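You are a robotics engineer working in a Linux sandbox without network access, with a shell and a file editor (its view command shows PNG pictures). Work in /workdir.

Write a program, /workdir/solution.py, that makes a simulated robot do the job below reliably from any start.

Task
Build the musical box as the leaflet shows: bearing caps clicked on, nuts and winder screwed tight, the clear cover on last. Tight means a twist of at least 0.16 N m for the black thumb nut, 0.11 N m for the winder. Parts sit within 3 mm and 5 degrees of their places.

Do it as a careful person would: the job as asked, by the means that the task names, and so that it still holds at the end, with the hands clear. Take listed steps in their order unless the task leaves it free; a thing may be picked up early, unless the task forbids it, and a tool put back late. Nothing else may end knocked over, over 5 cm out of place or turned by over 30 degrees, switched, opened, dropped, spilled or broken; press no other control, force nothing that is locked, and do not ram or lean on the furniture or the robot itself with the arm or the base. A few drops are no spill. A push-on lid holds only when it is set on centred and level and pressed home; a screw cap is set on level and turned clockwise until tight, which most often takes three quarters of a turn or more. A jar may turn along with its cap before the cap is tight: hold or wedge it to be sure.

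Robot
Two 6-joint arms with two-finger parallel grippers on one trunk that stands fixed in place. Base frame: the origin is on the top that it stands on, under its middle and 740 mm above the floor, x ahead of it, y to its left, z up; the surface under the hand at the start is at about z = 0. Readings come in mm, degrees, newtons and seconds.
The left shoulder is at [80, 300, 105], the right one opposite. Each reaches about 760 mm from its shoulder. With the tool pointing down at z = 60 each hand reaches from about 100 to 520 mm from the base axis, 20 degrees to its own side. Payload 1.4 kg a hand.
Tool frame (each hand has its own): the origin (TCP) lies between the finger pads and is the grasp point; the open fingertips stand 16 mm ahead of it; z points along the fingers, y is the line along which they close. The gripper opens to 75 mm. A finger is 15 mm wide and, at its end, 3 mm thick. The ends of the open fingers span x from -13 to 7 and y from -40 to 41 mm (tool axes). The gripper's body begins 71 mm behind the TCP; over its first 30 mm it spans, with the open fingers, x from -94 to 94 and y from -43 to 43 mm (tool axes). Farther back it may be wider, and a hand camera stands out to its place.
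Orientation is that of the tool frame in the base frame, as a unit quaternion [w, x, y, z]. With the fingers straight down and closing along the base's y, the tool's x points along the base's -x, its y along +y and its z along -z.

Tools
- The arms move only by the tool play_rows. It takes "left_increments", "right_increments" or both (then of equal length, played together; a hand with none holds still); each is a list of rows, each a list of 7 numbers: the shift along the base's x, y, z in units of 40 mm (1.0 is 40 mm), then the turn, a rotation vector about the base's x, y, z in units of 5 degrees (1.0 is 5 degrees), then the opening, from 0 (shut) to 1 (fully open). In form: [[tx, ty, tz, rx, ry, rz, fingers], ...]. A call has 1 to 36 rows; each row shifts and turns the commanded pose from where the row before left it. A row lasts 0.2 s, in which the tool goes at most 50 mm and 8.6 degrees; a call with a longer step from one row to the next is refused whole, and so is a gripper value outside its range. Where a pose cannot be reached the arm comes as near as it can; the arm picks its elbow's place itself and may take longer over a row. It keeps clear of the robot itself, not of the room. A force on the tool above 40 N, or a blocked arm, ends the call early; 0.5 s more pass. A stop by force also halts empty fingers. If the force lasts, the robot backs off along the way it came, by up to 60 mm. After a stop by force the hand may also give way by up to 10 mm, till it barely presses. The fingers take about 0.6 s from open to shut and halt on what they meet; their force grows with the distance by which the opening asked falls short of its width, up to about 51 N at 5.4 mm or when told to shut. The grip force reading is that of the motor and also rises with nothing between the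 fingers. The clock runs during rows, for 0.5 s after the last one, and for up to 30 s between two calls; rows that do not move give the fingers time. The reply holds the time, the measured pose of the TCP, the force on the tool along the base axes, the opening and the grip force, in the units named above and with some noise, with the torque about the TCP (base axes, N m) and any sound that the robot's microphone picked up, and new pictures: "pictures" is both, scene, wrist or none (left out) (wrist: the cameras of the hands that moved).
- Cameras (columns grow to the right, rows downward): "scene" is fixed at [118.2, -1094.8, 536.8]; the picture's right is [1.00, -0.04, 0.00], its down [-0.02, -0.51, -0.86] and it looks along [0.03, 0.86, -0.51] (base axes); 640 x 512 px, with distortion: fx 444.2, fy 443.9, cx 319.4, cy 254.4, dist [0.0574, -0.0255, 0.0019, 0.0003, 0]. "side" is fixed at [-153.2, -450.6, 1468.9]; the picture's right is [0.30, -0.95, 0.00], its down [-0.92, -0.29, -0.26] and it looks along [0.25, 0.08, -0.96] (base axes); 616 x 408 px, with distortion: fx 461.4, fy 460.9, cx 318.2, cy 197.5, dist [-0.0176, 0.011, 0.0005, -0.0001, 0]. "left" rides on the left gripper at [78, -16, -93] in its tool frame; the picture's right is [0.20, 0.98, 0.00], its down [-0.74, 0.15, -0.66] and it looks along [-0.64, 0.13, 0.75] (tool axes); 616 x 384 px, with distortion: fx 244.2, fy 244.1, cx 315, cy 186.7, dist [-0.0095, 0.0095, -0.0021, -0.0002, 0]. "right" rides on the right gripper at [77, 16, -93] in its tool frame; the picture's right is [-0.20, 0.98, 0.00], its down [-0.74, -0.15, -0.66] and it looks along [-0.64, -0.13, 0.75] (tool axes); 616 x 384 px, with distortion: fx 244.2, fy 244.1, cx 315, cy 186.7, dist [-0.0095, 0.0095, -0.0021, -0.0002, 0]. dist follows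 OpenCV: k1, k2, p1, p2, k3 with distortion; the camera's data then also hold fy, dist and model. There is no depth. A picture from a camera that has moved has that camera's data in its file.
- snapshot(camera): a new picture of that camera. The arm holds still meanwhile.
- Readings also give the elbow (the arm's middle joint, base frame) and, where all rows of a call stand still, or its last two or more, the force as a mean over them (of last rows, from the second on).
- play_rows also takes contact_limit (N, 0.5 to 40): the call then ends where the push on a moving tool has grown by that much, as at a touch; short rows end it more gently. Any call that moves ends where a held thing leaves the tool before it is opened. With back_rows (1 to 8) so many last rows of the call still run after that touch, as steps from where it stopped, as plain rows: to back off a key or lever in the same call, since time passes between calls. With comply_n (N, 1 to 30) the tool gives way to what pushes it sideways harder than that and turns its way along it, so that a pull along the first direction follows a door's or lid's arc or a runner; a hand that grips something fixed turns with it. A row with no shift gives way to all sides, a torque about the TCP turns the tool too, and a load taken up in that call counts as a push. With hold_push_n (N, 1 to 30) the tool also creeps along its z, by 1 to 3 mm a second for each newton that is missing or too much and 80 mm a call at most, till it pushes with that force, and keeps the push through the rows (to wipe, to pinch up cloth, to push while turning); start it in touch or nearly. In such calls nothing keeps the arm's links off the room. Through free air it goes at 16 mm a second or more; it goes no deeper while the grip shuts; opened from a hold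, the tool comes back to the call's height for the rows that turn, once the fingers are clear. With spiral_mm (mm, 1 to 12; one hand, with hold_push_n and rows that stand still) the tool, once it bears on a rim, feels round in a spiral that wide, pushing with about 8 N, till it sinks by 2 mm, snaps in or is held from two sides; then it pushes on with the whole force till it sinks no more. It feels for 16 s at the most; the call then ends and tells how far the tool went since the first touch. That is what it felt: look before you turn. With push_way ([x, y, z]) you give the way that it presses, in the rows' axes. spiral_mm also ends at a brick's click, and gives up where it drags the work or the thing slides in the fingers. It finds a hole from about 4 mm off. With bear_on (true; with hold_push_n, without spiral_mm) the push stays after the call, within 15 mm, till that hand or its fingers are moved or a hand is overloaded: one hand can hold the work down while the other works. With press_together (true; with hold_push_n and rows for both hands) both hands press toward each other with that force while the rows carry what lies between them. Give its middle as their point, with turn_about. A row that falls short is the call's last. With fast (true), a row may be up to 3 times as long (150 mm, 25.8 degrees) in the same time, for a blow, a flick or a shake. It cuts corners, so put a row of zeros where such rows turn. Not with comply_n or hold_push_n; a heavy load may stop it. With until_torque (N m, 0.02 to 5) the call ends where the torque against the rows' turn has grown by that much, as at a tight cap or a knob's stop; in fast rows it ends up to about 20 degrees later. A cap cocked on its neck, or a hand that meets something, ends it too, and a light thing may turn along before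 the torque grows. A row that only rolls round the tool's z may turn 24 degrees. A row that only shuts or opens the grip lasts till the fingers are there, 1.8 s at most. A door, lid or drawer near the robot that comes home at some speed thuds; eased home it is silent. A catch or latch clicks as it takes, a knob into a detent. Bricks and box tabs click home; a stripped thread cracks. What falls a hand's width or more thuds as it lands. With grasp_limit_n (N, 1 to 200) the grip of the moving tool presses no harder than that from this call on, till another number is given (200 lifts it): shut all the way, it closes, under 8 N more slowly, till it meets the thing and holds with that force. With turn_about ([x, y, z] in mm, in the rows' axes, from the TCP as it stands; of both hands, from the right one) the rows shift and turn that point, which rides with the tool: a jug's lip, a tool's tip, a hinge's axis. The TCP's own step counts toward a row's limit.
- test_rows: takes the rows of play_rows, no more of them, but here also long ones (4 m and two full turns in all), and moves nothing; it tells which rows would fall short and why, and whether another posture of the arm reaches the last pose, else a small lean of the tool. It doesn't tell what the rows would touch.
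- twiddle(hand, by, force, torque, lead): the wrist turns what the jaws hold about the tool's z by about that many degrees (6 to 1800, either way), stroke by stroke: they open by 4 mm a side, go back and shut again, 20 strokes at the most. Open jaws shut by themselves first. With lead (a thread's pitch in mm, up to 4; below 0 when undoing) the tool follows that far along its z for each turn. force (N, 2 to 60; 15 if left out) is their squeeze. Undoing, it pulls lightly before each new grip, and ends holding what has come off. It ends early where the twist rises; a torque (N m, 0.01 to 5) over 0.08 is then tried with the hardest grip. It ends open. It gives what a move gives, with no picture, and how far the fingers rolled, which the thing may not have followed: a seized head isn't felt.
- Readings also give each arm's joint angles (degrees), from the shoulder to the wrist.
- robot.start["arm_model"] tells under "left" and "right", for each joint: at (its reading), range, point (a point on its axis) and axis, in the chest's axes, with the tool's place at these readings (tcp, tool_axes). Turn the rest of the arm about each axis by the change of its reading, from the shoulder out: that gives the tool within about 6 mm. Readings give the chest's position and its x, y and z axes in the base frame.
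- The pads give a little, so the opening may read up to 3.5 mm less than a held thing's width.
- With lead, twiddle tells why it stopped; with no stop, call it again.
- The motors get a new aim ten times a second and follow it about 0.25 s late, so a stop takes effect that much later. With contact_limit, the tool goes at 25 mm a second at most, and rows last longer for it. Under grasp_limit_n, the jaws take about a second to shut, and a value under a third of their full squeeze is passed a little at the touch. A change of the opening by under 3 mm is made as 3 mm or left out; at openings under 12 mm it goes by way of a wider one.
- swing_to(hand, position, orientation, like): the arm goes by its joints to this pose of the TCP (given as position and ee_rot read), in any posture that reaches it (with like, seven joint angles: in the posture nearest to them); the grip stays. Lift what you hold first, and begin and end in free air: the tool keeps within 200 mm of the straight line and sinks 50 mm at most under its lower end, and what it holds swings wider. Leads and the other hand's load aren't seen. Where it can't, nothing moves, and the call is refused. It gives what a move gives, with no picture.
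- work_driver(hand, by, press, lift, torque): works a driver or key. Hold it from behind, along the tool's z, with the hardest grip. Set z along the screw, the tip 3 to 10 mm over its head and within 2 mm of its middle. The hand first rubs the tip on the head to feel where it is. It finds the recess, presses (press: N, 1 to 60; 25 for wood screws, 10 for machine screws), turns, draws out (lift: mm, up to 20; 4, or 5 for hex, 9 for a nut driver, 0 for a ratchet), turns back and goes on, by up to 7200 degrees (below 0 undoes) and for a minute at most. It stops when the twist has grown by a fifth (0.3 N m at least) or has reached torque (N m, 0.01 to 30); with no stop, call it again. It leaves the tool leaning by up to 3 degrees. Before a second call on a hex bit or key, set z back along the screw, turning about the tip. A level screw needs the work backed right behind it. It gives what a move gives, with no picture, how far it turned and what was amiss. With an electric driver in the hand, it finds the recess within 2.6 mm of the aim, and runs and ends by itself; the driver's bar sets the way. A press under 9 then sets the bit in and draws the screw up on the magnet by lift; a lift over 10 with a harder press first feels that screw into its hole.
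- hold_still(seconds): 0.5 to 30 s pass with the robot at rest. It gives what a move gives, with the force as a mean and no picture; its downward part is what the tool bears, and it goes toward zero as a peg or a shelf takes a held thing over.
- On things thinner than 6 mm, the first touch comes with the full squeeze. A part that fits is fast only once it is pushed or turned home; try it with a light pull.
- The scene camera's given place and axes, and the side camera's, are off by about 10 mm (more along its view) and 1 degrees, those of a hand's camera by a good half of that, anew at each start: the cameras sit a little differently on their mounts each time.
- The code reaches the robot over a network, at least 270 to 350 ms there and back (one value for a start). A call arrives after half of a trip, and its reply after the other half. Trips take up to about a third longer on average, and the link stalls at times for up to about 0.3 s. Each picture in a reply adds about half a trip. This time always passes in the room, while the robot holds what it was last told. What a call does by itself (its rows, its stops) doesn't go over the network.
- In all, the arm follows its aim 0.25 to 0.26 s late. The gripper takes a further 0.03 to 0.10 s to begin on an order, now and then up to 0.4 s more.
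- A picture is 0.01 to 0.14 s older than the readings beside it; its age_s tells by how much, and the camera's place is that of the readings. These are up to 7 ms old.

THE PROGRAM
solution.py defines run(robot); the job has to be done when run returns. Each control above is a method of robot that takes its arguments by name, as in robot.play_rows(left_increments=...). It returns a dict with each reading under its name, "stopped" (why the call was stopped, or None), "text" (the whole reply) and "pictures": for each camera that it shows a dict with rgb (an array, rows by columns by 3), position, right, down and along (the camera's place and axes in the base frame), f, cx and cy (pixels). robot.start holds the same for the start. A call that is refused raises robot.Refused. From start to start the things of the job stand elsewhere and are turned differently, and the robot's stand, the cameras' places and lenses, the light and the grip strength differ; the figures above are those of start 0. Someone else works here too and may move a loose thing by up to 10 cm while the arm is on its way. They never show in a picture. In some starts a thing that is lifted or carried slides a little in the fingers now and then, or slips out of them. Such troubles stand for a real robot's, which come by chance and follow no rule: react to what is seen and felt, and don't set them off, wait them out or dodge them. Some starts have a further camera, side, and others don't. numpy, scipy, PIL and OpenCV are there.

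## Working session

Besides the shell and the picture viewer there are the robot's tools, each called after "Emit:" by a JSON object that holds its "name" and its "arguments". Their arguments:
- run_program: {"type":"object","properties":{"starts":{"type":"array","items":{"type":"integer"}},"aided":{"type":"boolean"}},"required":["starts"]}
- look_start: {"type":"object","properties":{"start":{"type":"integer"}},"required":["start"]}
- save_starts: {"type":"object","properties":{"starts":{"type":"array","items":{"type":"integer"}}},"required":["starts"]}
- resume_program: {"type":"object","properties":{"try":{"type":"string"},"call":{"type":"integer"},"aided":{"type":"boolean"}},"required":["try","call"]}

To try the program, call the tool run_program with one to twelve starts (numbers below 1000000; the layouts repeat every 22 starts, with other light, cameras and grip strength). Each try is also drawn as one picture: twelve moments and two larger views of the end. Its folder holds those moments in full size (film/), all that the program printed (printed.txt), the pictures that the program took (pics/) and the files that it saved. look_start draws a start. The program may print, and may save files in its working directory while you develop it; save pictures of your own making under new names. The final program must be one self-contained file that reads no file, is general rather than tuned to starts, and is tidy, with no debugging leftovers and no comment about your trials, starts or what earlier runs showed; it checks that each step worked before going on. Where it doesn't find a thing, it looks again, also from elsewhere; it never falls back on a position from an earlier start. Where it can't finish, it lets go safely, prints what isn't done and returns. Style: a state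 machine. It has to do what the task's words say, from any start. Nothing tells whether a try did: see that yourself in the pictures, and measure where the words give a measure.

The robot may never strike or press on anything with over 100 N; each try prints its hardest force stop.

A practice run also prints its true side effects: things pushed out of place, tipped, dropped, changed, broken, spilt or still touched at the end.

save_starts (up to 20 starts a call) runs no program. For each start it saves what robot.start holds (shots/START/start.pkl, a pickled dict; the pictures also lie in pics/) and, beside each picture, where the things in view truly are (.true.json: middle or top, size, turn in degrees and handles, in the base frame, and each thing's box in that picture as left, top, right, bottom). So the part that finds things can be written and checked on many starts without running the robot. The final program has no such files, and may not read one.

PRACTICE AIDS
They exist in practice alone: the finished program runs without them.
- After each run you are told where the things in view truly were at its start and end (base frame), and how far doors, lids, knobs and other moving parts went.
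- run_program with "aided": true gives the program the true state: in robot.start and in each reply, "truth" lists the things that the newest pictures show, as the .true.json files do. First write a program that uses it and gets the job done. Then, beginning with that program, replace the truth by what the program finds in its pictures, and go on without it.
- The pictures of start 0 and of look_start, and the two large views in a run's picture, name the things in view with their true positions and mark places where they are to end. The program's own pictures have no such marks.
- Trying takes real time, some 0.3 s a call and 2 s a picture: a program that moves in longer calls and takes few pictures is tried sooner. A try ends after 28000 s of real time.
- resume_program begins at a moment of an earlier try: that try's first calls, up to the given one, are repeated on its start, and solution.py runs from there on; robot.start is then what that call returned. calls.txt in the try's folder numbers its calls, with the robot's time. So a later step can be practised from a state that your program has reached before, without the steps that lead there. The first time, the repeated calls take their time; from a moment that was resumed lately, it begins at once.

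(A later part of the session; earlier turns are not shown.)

```bash
cd /workdir && cat src/f_arm.py src/i_eyes.py; cat mock.py rp.py
```

```text
# ---------------------------------------------------------------- the arms

ROW_MM, ROW_DEGREES, MOST_ROWS = 45.0, 8.0, 36


class Setback(Exception):
    """Something did not go as planned."""


class Slip(Setback):
    """A part has left the fingers."""


def rows_needed(a, b, mm=ROW_MM):
    distance, angle = apart(a, b)
    return max(distance / mm, angle / ROW_DEGREES)


def rows_along(way, opening):
    return [np.r_[(b[:3, 3] - a[:3, 3]) / 40, spin_of(b[:3, :3] @ a[:3, :3].T) / 5, opening / FULL_GAP].round(6).tolist()
            for a, b in zip(way, way[1:])]


def between(a, b, share):
    return pose(spin(share * spin_of(b[:3, :3] @ a[:3, :3].T)) @ a[:3, :3], a[:3, 3] + share * (b[:3, 3] - a[:3, 3]))


class Arm:
    """One arm. Poses given to it are true ones; the belief turns them into readings.

    load is the body that it holds, grasp the grip with which it took that; clicks counts those heard during its moves."""

    def __init__(self, name, robot, belief):
        self.name, self.robot, self.belief = name, robot, belief
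        self.side = 1 if name == "right" else -1
        self.slot, self.foot = belief.allot(belief.ARM_SPREAD), mirrored(shift(*COLUMN[:2]), self.side)
        self.load, self.grasp, self.opening, self.clicks, self.believed_at = None, None, FULL_GAP, 0, np.zeros(6)
        self.note(robot.start)
        camera = robot.start["pictures"][name]
        u, _, vt = np.linalg.svd(np.array([camera["right"], camera["down"], camera["along"]], float).T)
        self.mount = inv(self.reading) @ pose(u @ vt, camera["position"])

    def note(self, reply):
        w, x, y, z = reply[self.name + "_ee_rot"]
        self.reading = pose(Rotation.from_quat([x, y, z, w]).as_matrix(), reply[self.name + "_position"])
        self.joints = joints_for(self.reading, self.side)
        if np.isnan(self.joints).any():
            self.joints = np.array(reply[self.name + "_joint angles"])[[0, 1, 3, 4, 5, 6]]
        self.gap, self.reply = reply[self.name + "_finger_gap"], reply
        self.belief.travel(self, self.joints)

    @property
    def tool(self):
        return self.belief.tool(self, self.joints)

    def holds(self, width):
        return max(1.5, width - 5.5) < self.gap < width + 4.5

    def reading_at(self, q):
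        return links(q, self.side)[-1]

    def reading_for(self, T):
        q = self.belief.reading_for(self, T)
        if leeway(q) < 0.5:
            raise Setback("the arm does not reach there")
        return self.reading_at(q)

    def play(self, readings=(), rest=1, look=False, origin=None, then=None, **options):
        """Goes through the readings, a row each, stays for some rows, and then may set another opening.

        The rows count from the origin, or else from where the tool is. Returns why it was stopped, if it was."""
        way = [self.reading if origin is None else origin, *readings]
        rows = rows_along(way + way[-1:] * rest, self.opening) + ([] if then is None else rows_along(way[-1:] * 2, then))
        while rows:
            count = math.ceil(len(rows) / math.ceil(len(rows) / MOST_ROWS))
            if look and count == len(rows):
                options["pictures"] = "wrist"
            try:
                self.note(self.robot.play_rows(**{self.name + "_increments": rows[:count]}, **options))
            except self.robot.Refused as refusal:
                raise Setback(f"a move was refused: {refusal}") from refusal
            rows = rows[count:]
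            self.clicks += bool(re.search("heard:.*(snap|click)", self.reply["text"]))
            if self.load is not None and ("left the tool" in (self.reply["stopped"] or "") or self.gap < 1.5):
                self.belief.lose(self.load)
                self.load = None
                raise Slip("it slipped out of the fingers")
            if self.reply["stopped"]:
                return self.reply["stopped"]
            if "out of reach" in self.reply["text"] and (rows or max(apart(self.reading, way[-1])) > 2.5):
                raise Setback("the arm fell short")
        self.opening = self.opening if then is None else then
        return None

    def readings_through(self, postures):
        """A reading for each row of a way that goes from posture to posture by the joints."""
        corners = [self.joints, *postures]
        fine = np.vstack([np.linspace(a, b, 20, endpoint=False) for a, b in zip(corners, corners[1:])] + corners[-1:])
        poses = [self.reading_at(q) for q in fine]
        gone = np.cumsum([0] + [rows_needed(a, b) for a, b in zip(poses, poses[1:])])
        marks = np.linspace(0, gone[-1], math.ceil(gone[-1] + 1e-6) + 1)[1:]
        return [self.reading_at([np.interp(mark, gone, joint) for joint in fine.T]) for mark in marks]

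    def follow(self, postures, **options):
        if self.play(self.readings_through(postures), **options):
            raise Setback("the arm was stopped on its way")

    def keeps_off_body(self, readings, last=MOST_ROWS):
        """Asks the robot whether the last so many rows of a way keep clear of its own body."""
        way = [self.reading, *readings[::-math.ceil(len(readings) / MOST_ROWS)][::-1]]
        try:
            answer = self.robot.test_rows(**{self.name + "_increments": rows_along(way, self.opening)})["text"]
        except self.robot.Refused:
            return True
        short = re.search(r"short: row ([\d, ]+).*robot's body", answer)
        return not short or int(short[1].split(",")[-1]) < len(way) - last

    def probe(self, T, step, **options):
        """Goes straight towards T, so many mm a row. Returns why it was stopped, if it was."""
        end = self.reading_for(T)
        count = math.ceil(rows_needed(self.reading, end, step) + 1e-6)
        return self.play([between(self.reading, end, (i + 1) / count) for i in range(count)], **options)

    def glide(self, T, step=15.0, **options):
        if self.probe(T, step, **options):
            raise Setback("the arm was stopped on its way")

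    def grip(self, opening, **options):
        self.opening = float(np.clip(opening, 0, FULL_GAP))
        self.play(**options)

    def picture(self):
        """The picture that came with the last reply, or else a new one."""
        if self.name not in (self.reply.get("pictures") or {}):
            self.play(look=True)
        return Picture(self.reply["pictures"][self.name], self)


# ---------------------------------------------------------------- keeping track of things

ON_TABLE = variance(4, 4, 0.2, 0.3, 0.3, 5)
NUDGED = variance(0.4, 0.4, 0.05, 0.02, 0.02, 0.15)
IN_HAND = variance(1.0, 0.3, 0.5, 1.0, 1.5, 1.0)
SLIDING = variance(0.6, 0.05, 0.6, 0.2, 1.5, 0.2)
SLID = variance(4, 0.3, 4, 2, 12, 8)
ON_BASE = variance(0.7, 0.7, 5, 2.5, 2.5, 4)


class Eyes(Finder):
    """Keeps the belief in step with what the hands' cameras show. misses counts the pictures in a row that lacked the base."""

    def __init__(self, belief):
        super().__init__(belief)
        self.table, self.misses = Table(belief), 0

    def look(self, arm):
        picture = arm.picture()
        self.table.note(picture)
        return picture

    def see_base(self, picture):
        """Measures the base. Tells if it shows where it is believed to be."""
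        belief = self.belief
        fit = belief.measure(picture, belief.base)
        if fit.share > 0.07 and (fit.support < 0.42 or fit.surprise > 4.5):
            belief.doubt(picture.arm)
            belief.loosen(belief.base, ON_TABLE / 4)
            fit = belief.measure(picture, belief.base)
        seen = fit.share > 0.07 and fit.support > 0.38
        if seen:
            belief.learn(fit)
        self.misses = 0 if seen else self.misses + (fit.share > 0.07)
        return seen

    def see_load(self, picture, body):
        """Measures how a body sits in the fingers, where it may have slid. Tells if it shows there."""
        belief = self.belief
        belief.loosen(body, SLIDING)
        fit, wide = belief.measure(picture, body), belief.measure(picture, body, spread=SLID)
        if wide.support - 0.02 * wide.surprise ** 2 > fit.support + 0.05 or fit.support < min(0.42, wide.support - 0.1):
            belief.loosen(body, SLID)
            fit = wide
        seen = fit.share > 0.15 and fit.support > 0.38
        if seen:
            belief.learn(fit)
            self.check_ends(picture, body)
        return seen

    def see_lying(self, picture, body, least=0.6):
        """Measures a body where it is believed to lie. Tells if it is there."""
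        fit = self.belief.measure(picture, body)
        seen = fit.merit() > least * LOOKS[body.name].least
        if seen:
            self.belief.learn(fit)
        return seen

    def see_around(self, picture, point, reach, but):
        """Measures the things within some reach of a point."""
        for other in self.belief.placed(but):
            loose = other.name != "leaflet" and other.holder is None and other.seat is None
            if loose and other.shape.distance(apply(inv(other.T), [point]))[0] < reach:
                if other is self.belief.base:
                    self.see_base(picture)
                else:
                    self.belief.loosen(other, ON_TABLE / 4)
                    self.see_lying(picture, other, 0.9)

    def watch(self, picture, body):
        """Measures the body that is about to be taken, and looks for it nearby if it isn't there."""
        if not self.see_lying(picture, body):
            self.belief.lose(body)
            self.find([body], [picture], lambda places: np.linalg.norm(places - body.last, axis=1) < 150)
            raise Setback("it is not where it was")
        self.check_ends(picture, body)

    def check_ends(self, picture, body):
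        """Makes sure that the cylinder's gear is at the end where it is believed to be."""
        if body.name == "cylinder":
            T, others = self.belief.expect(picture, body)[0], self.belief.blockers(picture, body)
            here, there = (likeness(picture, CYLINDER, T @ shift(x) @ twin, others, ["black"])[0] for x, twin in zip((0, -4), HALF))
            if there > here + 0.25:
                self.belief.put(body, body.T @ HALF[1], IN_HAND * 9 if body.holder else ON_TABLE, body.holder)
                raise Setback("its gear is at the other end")

    def inspect(self, picture, body, views):
        """Where a body that was set on the base is seen to be, in the base's frame; None if it doesn't show there.

        The picture joins the earlier views of it."""
        self.see_base(picture)
        views.append((picture, self.belief.expect(picture, body)[0], self.belief.blockers(picture, body)))
        move, fits = settle(body.shape, body.own(ON_BASE), VIEW_ERROR / 3, *views)
        shown = [fit.support > 0.4 and likeness(fit.picture, body.shape, fit.T, fit.others)[0] > 0.25 for fit in fits if fit.share > 0.15]
        return body.seat @ twist(move) if sum(shown) > 0.4 * len(shown) else None
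# kinematic mock: catches plain errors and checks the clearance along all ways
import sys,os,pickle,numpy as np
os.chdir('/workdir');sys.path.insert(0,'/workdir');os.environ['MODS']='abc'
exec(open('hz.py').read());_tp,_tb=true_parts,true_base
from devsol import *
DEV['mock']=1
class Mock:
    Refused=RuntimeError
    def __init__(m,s):
        m.start=pickle.load(open(f'/workdir/shots/{s}/start.pkl','rb'));m.r=dict(m.start);m.T={};m.turned=0;m.worst={}
        for h in('left','right'):
            w,x,y,z=m.r[h+'_ee_rot'];m.T[h]=pose(Rotation.from_quat([x,y,z,w]).as_matrix(),m.r[h+'_position'])
    def test_rows(m,**k): m.tests=getattr(m,'tests',0)+1;return dict(text='fine')
    def play_rows(m,**k):
        r=m.r=dict(m.r);r['stopped']=None;r['pictures']={};r['text']='';job=DEV['job'];st=DEV['state']
        for h in('left','right'):
            arm=job.arms[h=='left'];rows=k.get(h+'_increments',());assert len(rows)<=36
            for row in rows:
                f=3 if k.get('fast') else 1
                assert np.linalg.norm(row[:3])<=1.25*f and np.linalg.norm(row[3:6])*5<=8.6*f and 0<=row[6]<=1,row
                T=pose(spin(np.array(row[3:6])*5)@m.T[h][:3,:3],m.T[h][:3,3]+np.array(row[:3])*40);r['t']+=.2
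                if 'contact_limit' in k and row[2]<0:
                    b=Bulk(arm,T,arm.gap,arm.load);hit=b.height()<-.3
                    if st in('insert','press') and arm.load: hit=(T@arm.load.T)[2,3]<job.step.seat[2,3]+(5 if job.step.thread else -.5)
                    if hit:
                        r['stopped']='force'
                        if k['contact_limit']>10: r['text']='heard: snap'
                        break
                if 'until_torque' in k:
                    if m.turned>900: r['stopped']='torque';break
                    m.turned+=abs(row[5])*5
                if st!='screw': m.turned=0
                m.T[h]=T;w=0
                if st in('grasp','set_down','insert','plan','recover'): w=arm.grasp.width if arm.load else job.leg.grip.width
                if st=='screw': w=KINDS[job.step.name].grips[0].width
                if st=='hand_over': w=arm.grasp.width if arm.load else 31.6
                r[h+'_finger_gap']=max(w,row[6]*75) if row[6]==0 else row[6]*75
                r[h+'_position']=T[:3,3].round(2).tolist();r[h+'_ee_rot']=np.roll(Rotation.from_matrix(T[:3,:3]).as_quat(),1)
                q=joints_for(T,arm.side);assert leeway(q)>-.5,(st,q)
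                if len(rows)>4 and not k.keys()&{'contact_limit','until_torque','fast'} and job.belief.base.T is not None:
                    o=job.room.other(arm);c=Bulk(arm,T,arm.gap,arm.load).clearance(job.room.obstacles(),job.room.bulk(o,o.joints))
                    if c<2: m.worst[DEV['calls']+1]=min(m.worst.get(DEV['calls']+1,9),round(c))
        r['t']+=.9;return r
_way=Room.way
def way(self,arm,goal):
    try: return _way(self,arm,goal)
    except Setback:
        o=self.other(arm)
        for q in(arm.joints,goal):
            b=self.bulk(arm,q);print('  q',q,'h %.0f'%b.height(),'self %.0f'%b.clearance([]),'other %.0f'%b.clearance([],self.bulk(o,o.joints)),[(i,round(c)) for i,x in enumerate(self.obstacles()) for c in[b.from_shape(*x,25)] if c<20])
        raise
Room.way=way
def survey(job):
    B=job.belief;Z6=np.zeros((6,6));DEV['job']=job;DEV['state']='survey';B.put(B.base,_tb(s),Z6);B.put(job.leaflet,B.base.T@shift(248,-200),Z6);job.leaflet.shape=LEAFLET_WALL;job.room.fixtures.append((NEIGHBOURS,B.base.T.copy()))
    tp=_tp(s)
    for k,T in tp: B.put(next(b for b in job.parts if b.name==k and b.T is None),T,Z6)
    d=dict(tp);B.put(job.comb_rest,d['comb']@shift(20,0,-14),Z6)
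    if d['cylinder'][2,3]>19.5: B.put(job.cylinder_rest,flat(*d['cylinder'][:2,3],0,bearing(d['cylinder'][:,0])),Z6)
    TB=job.eyes.table;p=TB.points;TB.bare.flat[(p[:,0]>-30)&(p[:,0]<500)&(p[:,1]>B.base.T[1,3]-490)&(p[:,1]<150)]=1
    for sh,T in job.room.obstacles(): TB.bare.flat[sh.distance(apply(inv(T),p+4*Z))<8]=0
    for a in job.arms[::-1]: job.sweep(a)
    return State.CALIBRATE
Job.survey=survey;Eyes.look=lambda *a:None
for n in('see_base','see_load','see_lying','see_around','watch','find'): setattr(Eyes,n,lambda *a:True)
Eyes.inspect=lambda e,p,b:DEV['job'].step.seat
Belief.feel=lambda *a:None
import hashlib
for s in map(int,sys.argv[1:]):
    _T=true_parts;os.chdir('/workdir');tp_=_tp(s);_tp0=_tp;_tp=lambda s,v=tp_:v
    os.makedirs(f'/tmp/mock_start{s}',exist_ok=True);os.chdir(f'/tmp/mock_start{s}');os.system('rm -rf log.txt fit rec');DEV['calls']=0
    t=time.time();m=Mock(s);run(m);print(s,'calls',DEV['calls'],'t %.0f'%DEV['last']['t'],'cpu %.0f'%(time.time()-t),'tight',m.worst,'tests',getattr(m,'tests',0),flush=True);_tp=_tp0
# replay helpers: exec(open('rp.py').read())
import glob,os,pickle,sys
_src=''.join(open(f).read() for f in sorted(glob.glob('/workdir/src/[a-y]_*.py')))+open('/workdir/devhook.py').read()
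import types
devsol=types.ModuleType('devsol');sys.modules['devsol']=devsol;exec(compile(_src,'devsol','exec'),devsol.__dict__)
globals().update({k:v for k,v in devsol.__dict__.items() if not k.startswith('__')})
devsol.log=lambda *a:print(*a) if VERB[0] else None
devsol.show=lambda *a,**k:None
VERB=[False]
def rec(run,n):
    name,k,r=pickle.load(open(f'/workdir/runs/{run}/rec/{n:04d}.pkl','rb'))
    r['pictures']={h:{**p,'rgb':cv2.imdecode(p['rgb'],1)} for h,p in r['pictures'].items()};return r
def job_at(run,n):
    ms=sorted(glob.glob(f'/workdir/runs/{run}/marks/*.pkl'),key=os.path.getmtime);m=[f for f in ms if int(os.path.basename(f)[:4])<=n][-1]
    return load_mark(m)
def pic(job,run,n):
    r=rec(run,n);h=list(r['pictures'])[0];arm=[a for a in job.arms if a.name==h][0]
    for a in job.arms: a.note(r)
    return Picture(r['pictures'][h],arm)
def crop(picture,items,r=None,size=400,text=''):
    uv=picture.pixels(apply(items[0][1],items[0][0].corners));c=(uv.max(0)+uv.min(0))/2;r=r or float(np.clip((uv.max(0)-uv.min(0)).max()*.75,45,260));sc=size/2/r
    A=np.array([[sc,0,size/2-sc*c[0]],[0,sc,size/2-sc*c[1]]])
    im=cv2.warpAffine(picture.rgb[:,:,::-1],A,(size,size),flags=cv2.INTER_CUBIC);im=((im/255.)**.8*255).astype(np.uint8)
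    for (sh,T,*o),col in zip(items,[(255,0,255),(0,255,255),(0,0,255),(255,128,0)]*9):
        if o and o[0] is None: continue
        for u,v in Outline(picture,sh,T,o[0] if o else ()).uv@A[:,:2].T+A[:,2]: cv2.circle(im,(int(u+.5),int(v+.5)),0,col,-1)
    cv2.putText(im,text,(4,14),0,.5,(0,255,255),1);return im
from mont import mont
class Stop(BaseException): pass
class Replay:
    """Feeds recorded replies; raises Stop after the picture of call `until` was used."""
    Refused=type('Refused',(Exception,),{})
    def __init__(s,run,n,until): s.run,s.n,s.until=run,n,until
    def test_rows(s,**k): return {'text':''}
    def play_rows(s,**k):
        if s.n>=s.until: raise Stop
        s.n+=1
        while not os.path.exists(f'/workdir/runs/{s.run}/rec/{s.n:04d}.pkl'): s.n+=1
        devsol.DEV['calls']=s.n;return rec(s.run,s.n)
def replay(run,frm,until):
    ms=sorted(glob.glob(f'/workdir/runs/{run}/marks/*.pkl'),key=os.path.getmtime);m=[f for f in ms if int(os.path.basename(f)[:4])<=frm][-1]
    job=load_mark(m);name=os.path.basename(m)[:-4];n=int(name[:4]);R=Replay(run,n,until);devsol.mark=lambda *a:None
    k=n
    while k>0 and not os.path.exists(f'/workdir/runs/{run}/rec/{k:04d}.pkl'): k-=1
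    for a in job.arms:
        a.robot=R
        if k: a.note(rec(run,k))
    try: job.run(State[name[5:].upper()])
    except Stop: pass
    return job
def overlay(p,B,sc=2,only=None):
    im=cv2.resize(p.rgb[:,:,::-1],None,fx=sc,fy=sc,interpolation=cv2.INTER_CUBIC);im=((im/255.)**.8*255).astype(np.uint8)
    for b in B.bodies:
        if b.T is not None and b.name!='leaflet' and (only is None or b.name in only):
            T,H=B.expect(p,b)
            for u,v in (Outline(p,b.shape,T,B.blockers(p,b)).uv+.5)*sc: cv2.circle(im,(int(u),int(v)),0,(255,0,255) if b is B.base else (0,0,255) if b.holder else (255,255,0),-1)
    return im
def zoom(p,B,box,sc=6,only=None):
    x0,y0,x1,y1=box
    im=cv2.resize(p.rgb[y0:y1,x0:x1,::-1],None,fx=sc,fy=sc,interpolation=cv2.INTER_CUBIC);im=((im/255.)**.8*255).astype(np.uint8)
    for b in B.bodies:
        if b.T is not None and b.name!='leaflet' and (only is None or b.name in only):
            T,H=B.expect(p,b)
            for u,v in (Outline(p,b.shape,T,B.blockers(p,b)).uv+.5-(x0,y0))*sc: cv2.circle(im,(int(u),int(v)),1,(255,0,255) if b is B.base else (0,255,0) if b.holder else (255,255,0),-1)
    return im
```

```bash
cd /workdir && cat src/g_plan.py
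```

```text
# ---------------------------------------------------------------- keeping clear of things

HOVER = 30.0
GRIPPER_CORNERS = np.vstack([FINGER_END, FINGER_ROOT, PALM.corners, CAMERA.corners])
SILHOUETTE = np.unique(np.c_[GRIPPER_CORNERS, np.ones(len(GRIPPER_CORNERS))], axis=0)
POLE = Shape([("", rod(56, 0, 45)), ("", rod(43, 45, 75)), ("", np.vstack([rod(22, 75, 76, 15), rod(22, 699, 700, -229)]))], step=10)
PILLAR = Shape([("", rod(54, 0, 70)), ("", slab(38, 101, 0, 20))], step=10)
NEIGHBOURS = Shape([("", box(-95, 260, 200, 520, 0, 75))], step=10)


def polar(azimuth, reach, height, pitch=4.0):
    """The posture with the tool that far from the arm's column; azimuths count towards the other arm."""
    return joints_for(pose(facing(azimuth, pitch), (*(COLUMN[:2] + reach * about(2, azimuth)[:2, 0]), height)), 1)


TUCKED, PARKED = polar(0, 210, 175), polar(-55, 200, 170)


def separation(shape, T, other, place, least=30.0):
    """About how far two placed shapes are apart, up to least; negative if they overlap."""
    if np.linalg.norm(apply(T, shape.centre) - apply(place, other.centre)) < shape.radius + other.radius + least:
        for a, b, relative in ((shape, other, inv(place) @ T), (other, shape, inv(T) @ place)):
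            points, margin = apply(relative, a.probes), max(least, 0)
            points = points[((points > b.bounds[0] - margin) & (points < b.bounds[1] + margin)).all(1)]
            if len(points):
                least = min(least, float(b.distance(points).min()))
    return least


class Bulk:
    """The room that an arm takes up with its tool at T: solids for the hand and its load, balls for the links."""

    RADII = np.array([46, 40, 34, 34, 38] + [45] * 6 + [29] * 7 + [38], float)
    WRIST, UPPER_ARM = slice(0, 5), slice(11, 19)

    def __init__(self, arm, T, gap, load=None, q=None):
        self.arm, self.T = arm, T
        self.solids = [(*solid, margin) for solid, margin in zip(hand_at(T, gap), (0, 0, 2, 2))]
        if load is not None:
            self.solids.append((load.shape, T @ load.T, 0))
        frames = links(joints_for(T, arm.side) if q is None else q, arm.side)
        shoulder, elbow, bend, wrist = (frame[:3, 3] for frame in frames[1:5])
        self.centres = np.array([apply(frames[6], (-44, 0, -115)), wrist, *apply(frames[4], [(-55, 0, 0), (55, 0, 0)]), (wrist + bend) / 2,
                                 *np.linspace(bend, elbow, 6), *np.linspace(elbow, shoulder, 9)[1:-1], apply(frames[0], (13, 0, 0))])

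    def height(self):
        return min(lowest(T, shape.corners)[2] for shape, T, _ in self.solids)

    def from_shape(self, shape, place, least):
        if lowest(-place, shape.corners)[2] < least + 3 - (self.centres[:11, 2] - self.RADII[:11]).min():
            least = min(least, float((shape.distance(apply(inv(place), self.centres[:11])) - self.RADII[:11]).min()) - 3)
        for solid, T, margin in self.solids:
            least = separation(solid, T, shape, place, least + margin) - margin
        return least

    def from_balls(self, centres, radii, links_):
        least = (np.linalg.norm(self.centres[links_, None] - centres, axis=2) - self.RADII[links_, None] - radii).min()
        return min(least, *[(shape.distance(apply(inv(T), centres)) - radii).min() for shape, T, _ in self.solids])

    def clearance(self, obstacles, other=None, least=25.0):
        """The room that is left to the obstacles, to the arm's own upper part and to the other arm, up to least."""
        least = min(least, self.from_balls(self.centres[self.UPPER_ARM], self.RADII[self.UPPER_ARM], self.WRIST))
        if other is not None:
            least = min(least, self.from_balls(other.centres, self.RADII, slice(None)) - 5)
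            obstacles = obstacles + [(shape, T) for shape, T, _ in other.solids]
        for shape, place in obstacles:
            least = self.from_shape(shape, place, least)
        return least


def joint_distance(a, b):
    return np.abs((b - a) * (1, 1, 1, 0.6, 0.6, 0.3)).max()


class Room:
    """What the arms have to keep clear of, and ways around it.

    mishaps are tool poses at which something went wrong; margin is the room that open fingers must have."""

    def __init__(self, belief, arms, table):
        self.belief, self.arms, self.table, self.mishaps, self.margin = belief, arms, table, [], 1.0
        self.trunk = [(POLE, np.eye(4))] + [(PILLAR, arm.foot) for arm in arms]
        self.fixtures = list(self.trunk)

    def other(self, arm):
        return self.arms[self.arms[0] is arm]

    def obstacles(self, but=None):
        return self.fixtures + [(body.shape, self.belief.where(body)) for body in self.belief.placed(but) if body.holder is None]

    def distance(self, points, but=None):
        """How far each of some points is from the table and all that is known to be on it; negative inside."""
        least = np.array(points[:, 2])
        for shape, T in self.obstacles(but):
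            own = apply(inv(T), points)
            near = np.nonzero(((own > shape.bounds[0] - least[:, None]) & (own < shape.bounds[1] + least[:, None])).all(1))[0]
            for index in np.array_split(near, 1 + len(near) // 4000):
                least[index] = np.minimum(least[index], shape.distance(own[index]))
        return least

    def ground(self, points, but=None):
        """How high the things reach that lie under each of some points; 0 over bare table."""
        drops = [shape.depths(apply(inv(T), points), -T[2:3, :3], glass=True).min(1) for shape, T in self.obstacles(but)]
        return np.maximum(0, points[:, 2] - np.min(drops, 0))

    def mishaps_at(self, arm, T):
        return sum(who is arm and max(np.divide(apart(T, there), (20, 14))) < 1 for who, there in self.mishaps)

    def freedom(self, arm, tools):
        return leeway(self.belief.rough_readings(arm, tools))

    def bulk(self, arm, q):
        return Bulk(arm, self.belief.tool(arm, q), max(arm.gap, arm.opening), arm.load, q)

    def near_body(self, arm, readings):
        """Whether the hand comes so near the robot itself that only the robot can tell if it may."""
        return any(Bulk(arm, T, arm.gap).clearance(self.trunk, least=32) < 32 for T in readings)

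    def may_reach(self, arm, T):
        """Whether the robot lets the tool come down to T."""
        low, high = (self.belief.rough_readings(arm, raised(T, height)) for height in (-3, HOVER))
        return (min(leeway(low), leeway(high)) < 0 or not self.near_body(arm, [T])
                or arm.keeps_off_body(arm.readings_through([np.r_[high[0], TUCKED[1:]], high]) + [arm.reading_at(low)], 2))

    def way(self, arm, goal):
        """Postures that lead to the goal (joint readings) in free air."""
        obstacles, other = self.obstacles(), self.bulk(self.other(arm), self.other(arm).joints)

        def room_at(q):
            bulk = self.bulk(arm, q)
            return min(bulk.height() - 20, bulk.clearance(obstacles, other))

        def detours(q):
            reach = max(200.0, np.linalg.norm(arm.reading_at(q)[:2, 3] - arm.foot[:2, 3]))
            up = [q - (0, math.degrees(height / reach), 0, 0, 0, 0) for height in (40, 100)]
            tucked = np.r_[q[0], TUCKED[1:5], q[5]]
            return [[], up[:1], up[1:], [tucked], [up[0], tucked]]

        def length(corners):
            return sum(joint_distance(a, b) + 3 for a, b in zip(corners, corners[1:]))

        def ease(a, b):
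            """1 if there is plenty of room all the way from a to b, below 0 if there is too little."""
            key = (*a, *b)
            if key not in legs:
                legs[key] = 1.0 if leeway(b) > 0.5 else -1.0
                for q in np.linspace(a, b, 3 + int(joint_distance(a, b) / 2.5)):
                    if legs[key] >= 0:
                        needed, wanted = (min(most, *[room - less + rise * joint_distance(q, end) for end, room in ends])
                                          for most, less, rise in ((5, 5, 0.4), (18, 1, 1)))
                        legs[key] = min(legs[key], (room_at(q) - needed) / (wanted - needed))
            return legs[key]

        legs, ends = {}, [(q, room_at(q)) for q in (arm.joints, goal)]
        outs, backs, random = detours(arm.joints), detours(goal), np.random.default_rng(0)
        ways = sorted(([arm.joints, *out, *back[::-1], goal] for out in outs for back in backs), key=length)
        for _ in range(40):
            via = polar((arm.joints[0] + goal[0]) / 2 + random.uniform(-40, 40), random.uniform(200, 340), random.uniform(150, 260), 20)
            ways.append([arm.joints, *outs[random.integers(3)], np.r_[via[:5], random.uniform(-100, 100)], *backs[random.integers(3)], goal])
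        rated = []
        for corners in ways:
            rated.append(1.0)
            for a, b in zip(corners, corners[1:]):
                rated[-1] = min(rated[-1], ease(a, b)) if rated[-1] >= 0 else rated[-1]
            if rated[-1] >= max([0, *rated[:-1]]):
                readings = arm.readings_through(corners[1:])
                if self.near_body(arm, readings) and not arm.keeps_off_body(readings):
                    rated[-1] = -1
            if max(rated) >= (1 if len(rated) < 25 else 0.7):
                break
        if max(rated) < 0:
            raise Setback("no free way for the arm")
        return ways[int(np.argmax(rated))][1:]

    def viewpoint(self, arm, point, place, roll=0.0, earlier=(), body=None):
        """A free pose of the tool that has a point of some body at a place (x, z) before it, in plain sight of its camera; or None.

        The wrist's roll should be near the given one, and the line of sight unlike those from some earlier eyes."""
        tools = np.array([pose(facing(yaw, pitch), point) @ shift(-place[0], 0, -place[1]) for yaw in range(0, 360, 10) for pitch in (5, 15, 25, 35)])
        q, eyes = self.belief.rough_readings(arm, tools), (tools @ arm.mount)[:, :3, 3]
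        costs = np.where(leeway(q) > 8, np.abs(q[:, 5] - roll) / 20 + 15 * (1 + tools[:, 2, 2]), np.inf)
        for eye in earlier:
            costs += 14 * np.exp(-np.square(unit(eyes - point) - unit(eye - point)).sum(1) / 0.25)
        obstacles, around, best = self.obstacles(), point + slab(6, 6, 3, 9), (np.inf, None)
        for i in np.argsort(costs)[:50]:
            if costs[i] < best[0] and Bulk(arm, tools[i], FULL_GAP, arm.load).clearance(obstacles) > 12:
                hidden = np.any([shape.hides(apply(inv(T), around), apply(inv(T), eyes[i]), 0) for shape, T in self.obstacles(body)], 0).mean()
                best = min(best, (costs[i] + 8 * hidden + 8 * self.mishaps_at(arm, tools[i]), tools[i]), key=lambda option: option[0])
        return best[1]

    def stroke(self, body, axis):
        """The arm and grip that can roll farthest round a part on an upright axis, and between which yaws."""
        obstacles, best = self.obstacles(body), (0, None)
        for grip in (grip for grip in KINDS[body.name].grips if grip.fitting):
            tools = np.array([axis @ turn(2, yaw) @ grip.tool for yaw in range(0, 360, 5)])
            for arm in self.arms:
                free = np.minimum(self.freedom(arm, tools), self.freedom(arm, raised(tools, HOVER)) + 4) > 8
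                if free.sum() - 8 * grip.cost > best[0]:
                    free = [ok and Bulk(arm, T, grip.opening).clearance(obstacles, least=3) > 2 for ok, T in zip(free, tools)] * 2
                    count, first = max((free[i:].index(False), i) for i in range(len(tools)))
                    if count - 8 * grip.cost > best[0]:
                        best = (count - 8 * grip.cost, (arm, grip, 5 * first, 5 * (first + count - 1)))
        if best[1] is None:
            raise Setback("no hand can turn it")
        return best[1]


# ---------------------------------------------------------------- routes: which hand takes a part how, and where it sets it down

LEG_COST, MIDDLE, STAND_OFF, MOST_SLANT = 12.0, (190, -40), 45.0, 0.55


class Leg:
    """One pick and put: the part, turned by twin, is taken with the grip, let go at release and comes to lie at rest."""

    def __init__(self, arm, grip, twin, last=False, release=None, rest=None):
        self.arm, self.grip, self.twin, self.last, self.release, self.rest = arm, grip, twin, last, release, rest


class Holds:
    """What it costs each arm to hold a part at each of some poses, with each grip, in each of the part's twin turns.

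    What the hand would run into is only worked out for those holds that come into question."""

    def __init__(self, room, obstacles, twins, grips, poses, hovers, gaps):
        self.room, self.obstacles, self.gaps, self.checked = room, obstacles, gaps, set()
        self.parked = [Bulk(arm, arm.reading_at(PARKED), FULL_GAP) for arm in room.arms]
        self.tools = np.array(poses)[:, None, None] @ (np.array(twins) @ np.array([grip.tool for grip in grips])[:, None])
        self.costs = np.full((2, *self.tools.shape[:3]), np.inf)
        usable = (self.tools[..., 2, 2] < -0.4) & (np.abs(self.tools[..., 2, 1]) < MOST_SLANT)
        usable[usable] = (self.tools[usable][:, 2] @ SILHOUETTE.T).min(1) > -0.6
        low, high = self.tools[usable], self.tools[usable]
        high[:, 2, 3] += np.broadcast_to(np.reshape(hovers, (-1, 1, 1)), usable.shape)[usable]
        for arm, costs in zip(room.arms, self.costs):
            q = room.belief.rough_readings(arm, low)
            free, behind_pole = np.minimum(leeway(q), room.freedom(arm, high) + 2), np.maximum(0, q[:, 0] - 95)
            costs[usable] = np.where(free > 6, 30 / np.maximum(free, 1) + 6 * (1 + low[:, 2, 2]) + behind_pole / 4, np.inf)

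    def confirm(self, a, m, g, least):
        """Looks closely at the cheapest twin turns of a hold. Tells if its cost stands."""
        arm, costs = self.room.arms[a], self.costs[a, m, g]
        before = costs.min()
        while costs.min() < np.inf and (a, m, g, int(np.argmin(costs))) not in self.checked:
            s = int(np.argmin(costs))
            self.checked.add((a, m, g, s))
            T = self.tools[m, g, s]
            bulk = Bulk(arm, T, self.gaps[g])
            room = bulk.clearance(self.obstacles, self.parked[1 - a], least + 4) if bulk.height() > -0.6 else -99
            costs[s] += np.inf if room < least else 1.5 * (least + 4 - room) + 8 * self.room.mishaps_at(arm, T)
        return costs.min() < before + 0.3

    def allowed(self, a, m, g):
        """Tells if the robot itself allows the cheapest twin turn of a hold."""
        s = np.argmin(self.costs[a, m, g])
        if not self.room.may_reach(self.room.arms[a], self.tools[m, g, s]):
            self.costs[a, m, g, s] = np.inf
        return self.costs[a, m, g, s] < np.inf

    def cheapest(self, least):
        """Arm, pose, grip and twin turn of each hold that has some least room, the cheapest first."""
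        while self.costs.min() < np.inf:
            a, m, g, s = np.unravel_index(np.argmin(self.costs), self.costs.shape)
            if self.confirm(a, m, g, least) and np.argmin(self.costs[a, m, g]) == s and self.allowed(a, m, g):
                yield self.room.arms[a], m, g, s
                self.costs[a, m, g, s] = np.inf


def picks(room, body, twins, grips):
    """The free ways to take a body where it lies, the cheapest first."""
    if grips:
        take = Holds(room, room.obstacles(body), twins, grips, [room.belief.where(body)], HOVER, [grip.opening for grip in grips])
        take.costs += np.array([grip.cost for grip in grips])[:, None]
        yield from (Leg(arm, grips[g], twins[s]) for arm, _, g, s in take.cheapest(room.margin))


def pinches(room, body):
    """The grips with which two fingers get at a body as it lies, whichever way up and in whatever tight spot."""
    kind, own, lines, grips = KINDS[body.name], [(body.shape, body.T)], set(), []
    near = [other for other in room.obstacles(body) if separation(*own[0], *other, 60) < 60]

    def clear(T, gap, things, least):
        return all(separation(*finger, *thing, least) >= least for finger in hand_at(T, gap)[:3] for thing in things)

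    def best_pinch(T, width):
        """The deepest grip that the fingers have room for, at T or a little farther out."""
        out, floor = way_out(T), np.clip(apply(T, PAD)[2] - 2.5, 0.3, 1.5)
        for lift, finger_room in itertools.product((0, 2.5, 5), (FINGER_ROOM, FINGER_ROOM / 2)):
            opening = min(FULL_GAP, width + 2 * finger_room)
            rise = max(lift, (floor - lowest(T, fingertips(opening))[2]) / out[2])
            way = [shift(*(rise + back) * out) @ T for back in (0, 7, 14)]
            if (((FINGER_END - PAD) @ T[:3, :3].T @ -out).max() > rise + 1 and clear(way[0], width + 2, own, 0)
                    and all(clear(there, opening, own, 1.5) and clear(there, opening, near, room.margin) for there in way)):
                cost = 0.7 * rise + FINGER_ROOM - finger_room + 8 * abs(T[2, 1]) + angle_between(T[:3, 2], -out) / 20
                return [Grip(inv(body.T) @ way[0], width, cost, False, opening - 2 * FINGER_ROOM)]
        return []

    for (middle, direction, width), twin, sign in itertools.product(kind.pinches, kind.twins, (1, -1)):
        point, y = apply(body.T @ twin, middle), sign * (body.T @ twin)[:3, :3] @ direction
        line = tuple(np.rint(np.r_[twin @ (*middle, 1), 50 * sign * twin[:3, :3] @ direction]))
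        if abs(y[2]) < MOST_SLANT and line not in lines:
            lines.add(line)
            down = unit(y * y[2] - Z)
            for pitch in (0, 15, -15, 30, -30, 44):
                grips += best_pinch(pose(np.c_[np.cross(y, down), y, down] @ about(1, -pitch), point) @ shift(*-PAD), width)
    return sorted(grips, key=lambda grip: grip.cost)[:60]


def leaning(shape, rest, lean):
    T = turn(0, lean) @ rest
    return raised(T, -lowest(T, shape.corners)[2]) if lean else rest


def relays(room, body, rests):
    """Poses at which a body may be let go on free table, each with the pose in which it comes to lie."""
    table, found = room.table, []
    free = table.room(room.obstacles(body))
    spots = table.points[(free.flat > 16) & (table.points[:, 0] > 80)]
    yaws = [0] if len(KINDS[body.name].twins) == len(ROUND) and abs(rests[0][0][2, 2]) > 0.99 else range(0, 360, 20)
    corners = apply(rests[0][0], body.shape.corners)
    footprint = np.linspace(corners.min(0), corners.max(0), 6)
    footprint = np.array([(x, y, 0) for x in footprint[:, 0] for y in footprint[:, 1]])
    margins = np.array([table.at(free, spots[:, None] + footprint @ about(2, yaw).T).min(1) for yaw in yaws]).T
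    costs = np.linalg.norm(spots[:, :2] - MIDDLE, axis=1) - 4 * np.minimum(margins.max(1), 40)
    costs[margins.max(1) < 10] = np.inf
    for _ in range(16):
        if costs.min(initial=np.inf) < np.inf:
            i = np.argmin(costs)
            costs[np.linalg.norm(spots - spots[i], axis=1) < 50] = np.inf
            found += [(flat(*spots[i, :2], 2.5, yaw) @ leaning(body.shape, rest, lean), flat(*spots[i], yaw) @ rest)
                      for rest, leans in rests for lean in leans for yaw, margin in zip(yaws, margins[i]) if margin > 10]
    return found


def way_down(room, body):
    """The leg that puts a held body on free table: the right way up if it can, else as it would lie, else as it hangs."""
    arm, kind = body.holder, KINDS[body.name]
    held = Grip(inv(body.T), arm.grasp.width)
    hanging = raised(pose(DOWN), -lowest(pose(DOWN), np.vstack([apply(body.T, body.shape.corners), FINGER_END]))[2]) @ body.T
    for lie in (*kind.lies, hanging):
        stations = relays(room, body, [(lie, [0])])
        if stations:
            put = Holds(room, room.obstacles(body), kind.twins, [held], [release for release, _ in stations], HOVER, [held.width + 11])
            put.costs[1 - room.arms.index(arm)] = np.inf
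            for _, m, _, s in put.cheapest(3):
                return Leg(arm, held, np.eye(4), False, *(T @ kind.twins[s] for T in stations[m]))
    raise Setback("there is no place to put it down")


class Route:
    """The cheapest chain of picks and puts that takes a part to its seat, by way of free spots on the table if need be.

    A hand may fail to reach both ends, or to turn the part as far as it has to be turned. odd are further grips for the first pick."""

    def __init__(self, room, body, step, odd=()):
        self.room, self.body, self.step, self.kind, self.odd = room, body, step, KINDS[body.name], odd
        self.obstacles, self.here = room.obstacles(body), len(step.seats)
        seats = [room.belief.base.T @ seat for seat in step.seats]
        self.stations = [(raised(seat, step.drop), seat) for seat in seats] + [(body.T, body.T)]
        self.legs = self.solve(2 * LEG_COST)
        if not self.legs:
            self.stations += relays(room, body, self.kind.rests)
            self.legs = self.solve(1e6)

    def solve(self, most):
        """Legs that cost no more than most, if there are any."""
        here, arms, twins, count, holder = self.here, self.room.arms, self.kind.twins, len(self.stations), self.body.holder
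        usual, releases, rests = len(self.kind.grips), *zip(*self.stations)
        grips = [*self.kind.grips, *self.odd, *([Grip(inv(self.body.T), holder.grasp.width, 0, holder.grasp.fitting)] if holder else [])]
        hovers = np.where(np.arange(count) < here, self.step.over - self.step.drop, HOVER)
        put = Holds(self.room, self.obstacles, twins, grips, releases, hovers, [grip.width + 5 for grip in grips])
        take = Holds(self.room, self.obstacles, twins, grips, rests, HOVER, [grip.opening for grip in grips])
        take.costs += np.array([grip.cost for grip in grips])[:, None] + LEG_COST
        take.costs[:, here + 1:, usual:] = take.costs[:, here, usual:, 1:] = np.inf
        put.costs += np.array([angle_between(a[2, :3], b[2, :3]) / 5 for a, b in self.stations])[:, None, None]
        put.costs[:, :here, [not grip.fitting for grip in grips]] = put.costs[:, here] = np.inf
        for _ in range(600):
            takes, puts = take.costs.min(3), put.costs.min(3)
            to_go = np.where(np.arange(count) < here, 0, np.inf)
            for _ in range(4):
                holding = (puts + to_go[:, None]).min(1)
                to_go[here:] = (takes + holding[:, None]).min((0, 2))[here:]
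            hold = (arms.index(holder), len(grips) - 1) if holder else None
            if (holding[hold] + LEG_COST if hold else to_go[here]) > most:
                break
            m, sound, legs, used = here, True, [], []
            while m >= here and len(legs) < 5:
                a, g = hold or np.unravel_index(np.argmin(takes[:, m] + holding), holding.shape)
                end = int(np.argmin(puts[a, :, g] + to_go))
                sound &= (bool(hold) or take.confirm(a, m, g, self.room.margin)) & put.confirm(a, end, g, self.room.margin + (-1 if end < here else 3))
                legs.append(Leg(arms[a], grips[g], twins[np.argmin(take.costs[a, m, g])], end < here,
                                *(T @ twins[np.argmin(put.costs[a, end, g])] for T in self.stations[end])))
                used += [(put, a, end, g)] + ([] if hold else [(take, a, m, g)])
                m, hold = end, None
            if sound and all(holds.allowed(*index) for holds, *index in used):
                return legs
        return []


def meeting(room, giver, body, held):
    """The leg with which the other hand takes a part over from the giver, who has it in some odd grip; or None.

    The part is passed at the leg's release."""
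    taker, kind, random = room.other(giver), KINDS[body.name], np.random.default_rng(0)
    tools = np.tile(np.eye(4), (6000, 1, 1))
    angles = random.uniform((-20, -100, -180), (130, 0, 180), (len(tools), 3)) * (taker.side, 1, 1)
    tools[:, :3, :3] = Rotation.from_euler("ZYZ", angles, degrees=True).as_matrix() @ DOWN
    tools[:, :3, 3] = random.uniform((180, -90, 130), (340, 90, 260), (len(tools), 3))
    free = np.minimum(room.freedom(taker, tools), room.freedom(taker, tools @ shift(z=-STAND_OFF)))
    tools, free, options, obstacles = tools[free > 12], free[free > 12], [], room.obstacles(body)
    giving = hand_at(held.tool, held.width) + hand_at(held.tool, held.width + 7)[:2]
    for grip, twin in itertools.product(kind.grips, kind.twins):
        taking = (solid for gap in (grip.width, grip.opening) for back in (0, 12) for solid in hand_at(twin @ grip.tool @ shift(z=-back), gap))
        if all(separation(*a, *b, 1.5) >= 1.5 for a, b in itertools.product(taking, giving)):
            given = tools @ inv(twin @ grip.tool) @ held.tool
            both = np.minimum(free, np.minimum(room.freedom(giver, given), room.freedom(giver, given @ shift(z=-STAND_OFF))))
            costs = 60 / np.maximum(both, 1) + 3 * (tools @ taker.mount)[:, 2, 2] + tools[:, 2, 3] / 80 + grip.cost + 4 * (not grip.fitting)
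            options += [(costs[i], tools[i], given[i], grip, twin) for i in np.argsort(costs)[:25] if both[i] > 12]
    for _, T, given, grip, twin in sorted(options, key=lambda option: option[0])[:300]:
        giving, taking = Bulk(giver, given, held.width + 7), Bulk(taker, T, grip.opening)
        if (min(giving.height(), taking.height()) > 50 and min(giving.clearance(obstacles), taking.clearance(obstacles)) > 20
                and taking.clearance([], giving) > -1 and not room.mishaps_at(taker, T) + room.mishaps_at(giver, given)):
            return Leg(taker, grip, twin, release=given @ inv(held.tool))
    return None


def first_pick(room, body, step):
    """The leg, if any, with which a lying part is best picked up: on a route, else for the other hand, else to be laid elsewhere."""
    legs = Route(room, body, step).legs
    odd = [] if legs else pinches(room, body)
    legs = legs or (Route(room, body, step, odd).legs if odd else [])
    if legs:
        return legs[0]
    for leg in itertools.islice(picks(room, body, HALF[:1], odd), 16):
        if meeting(room, leg.arm, body, leg.grip):
            return leg
        legs.append(leg)
    return next(iter(legs), None)
```

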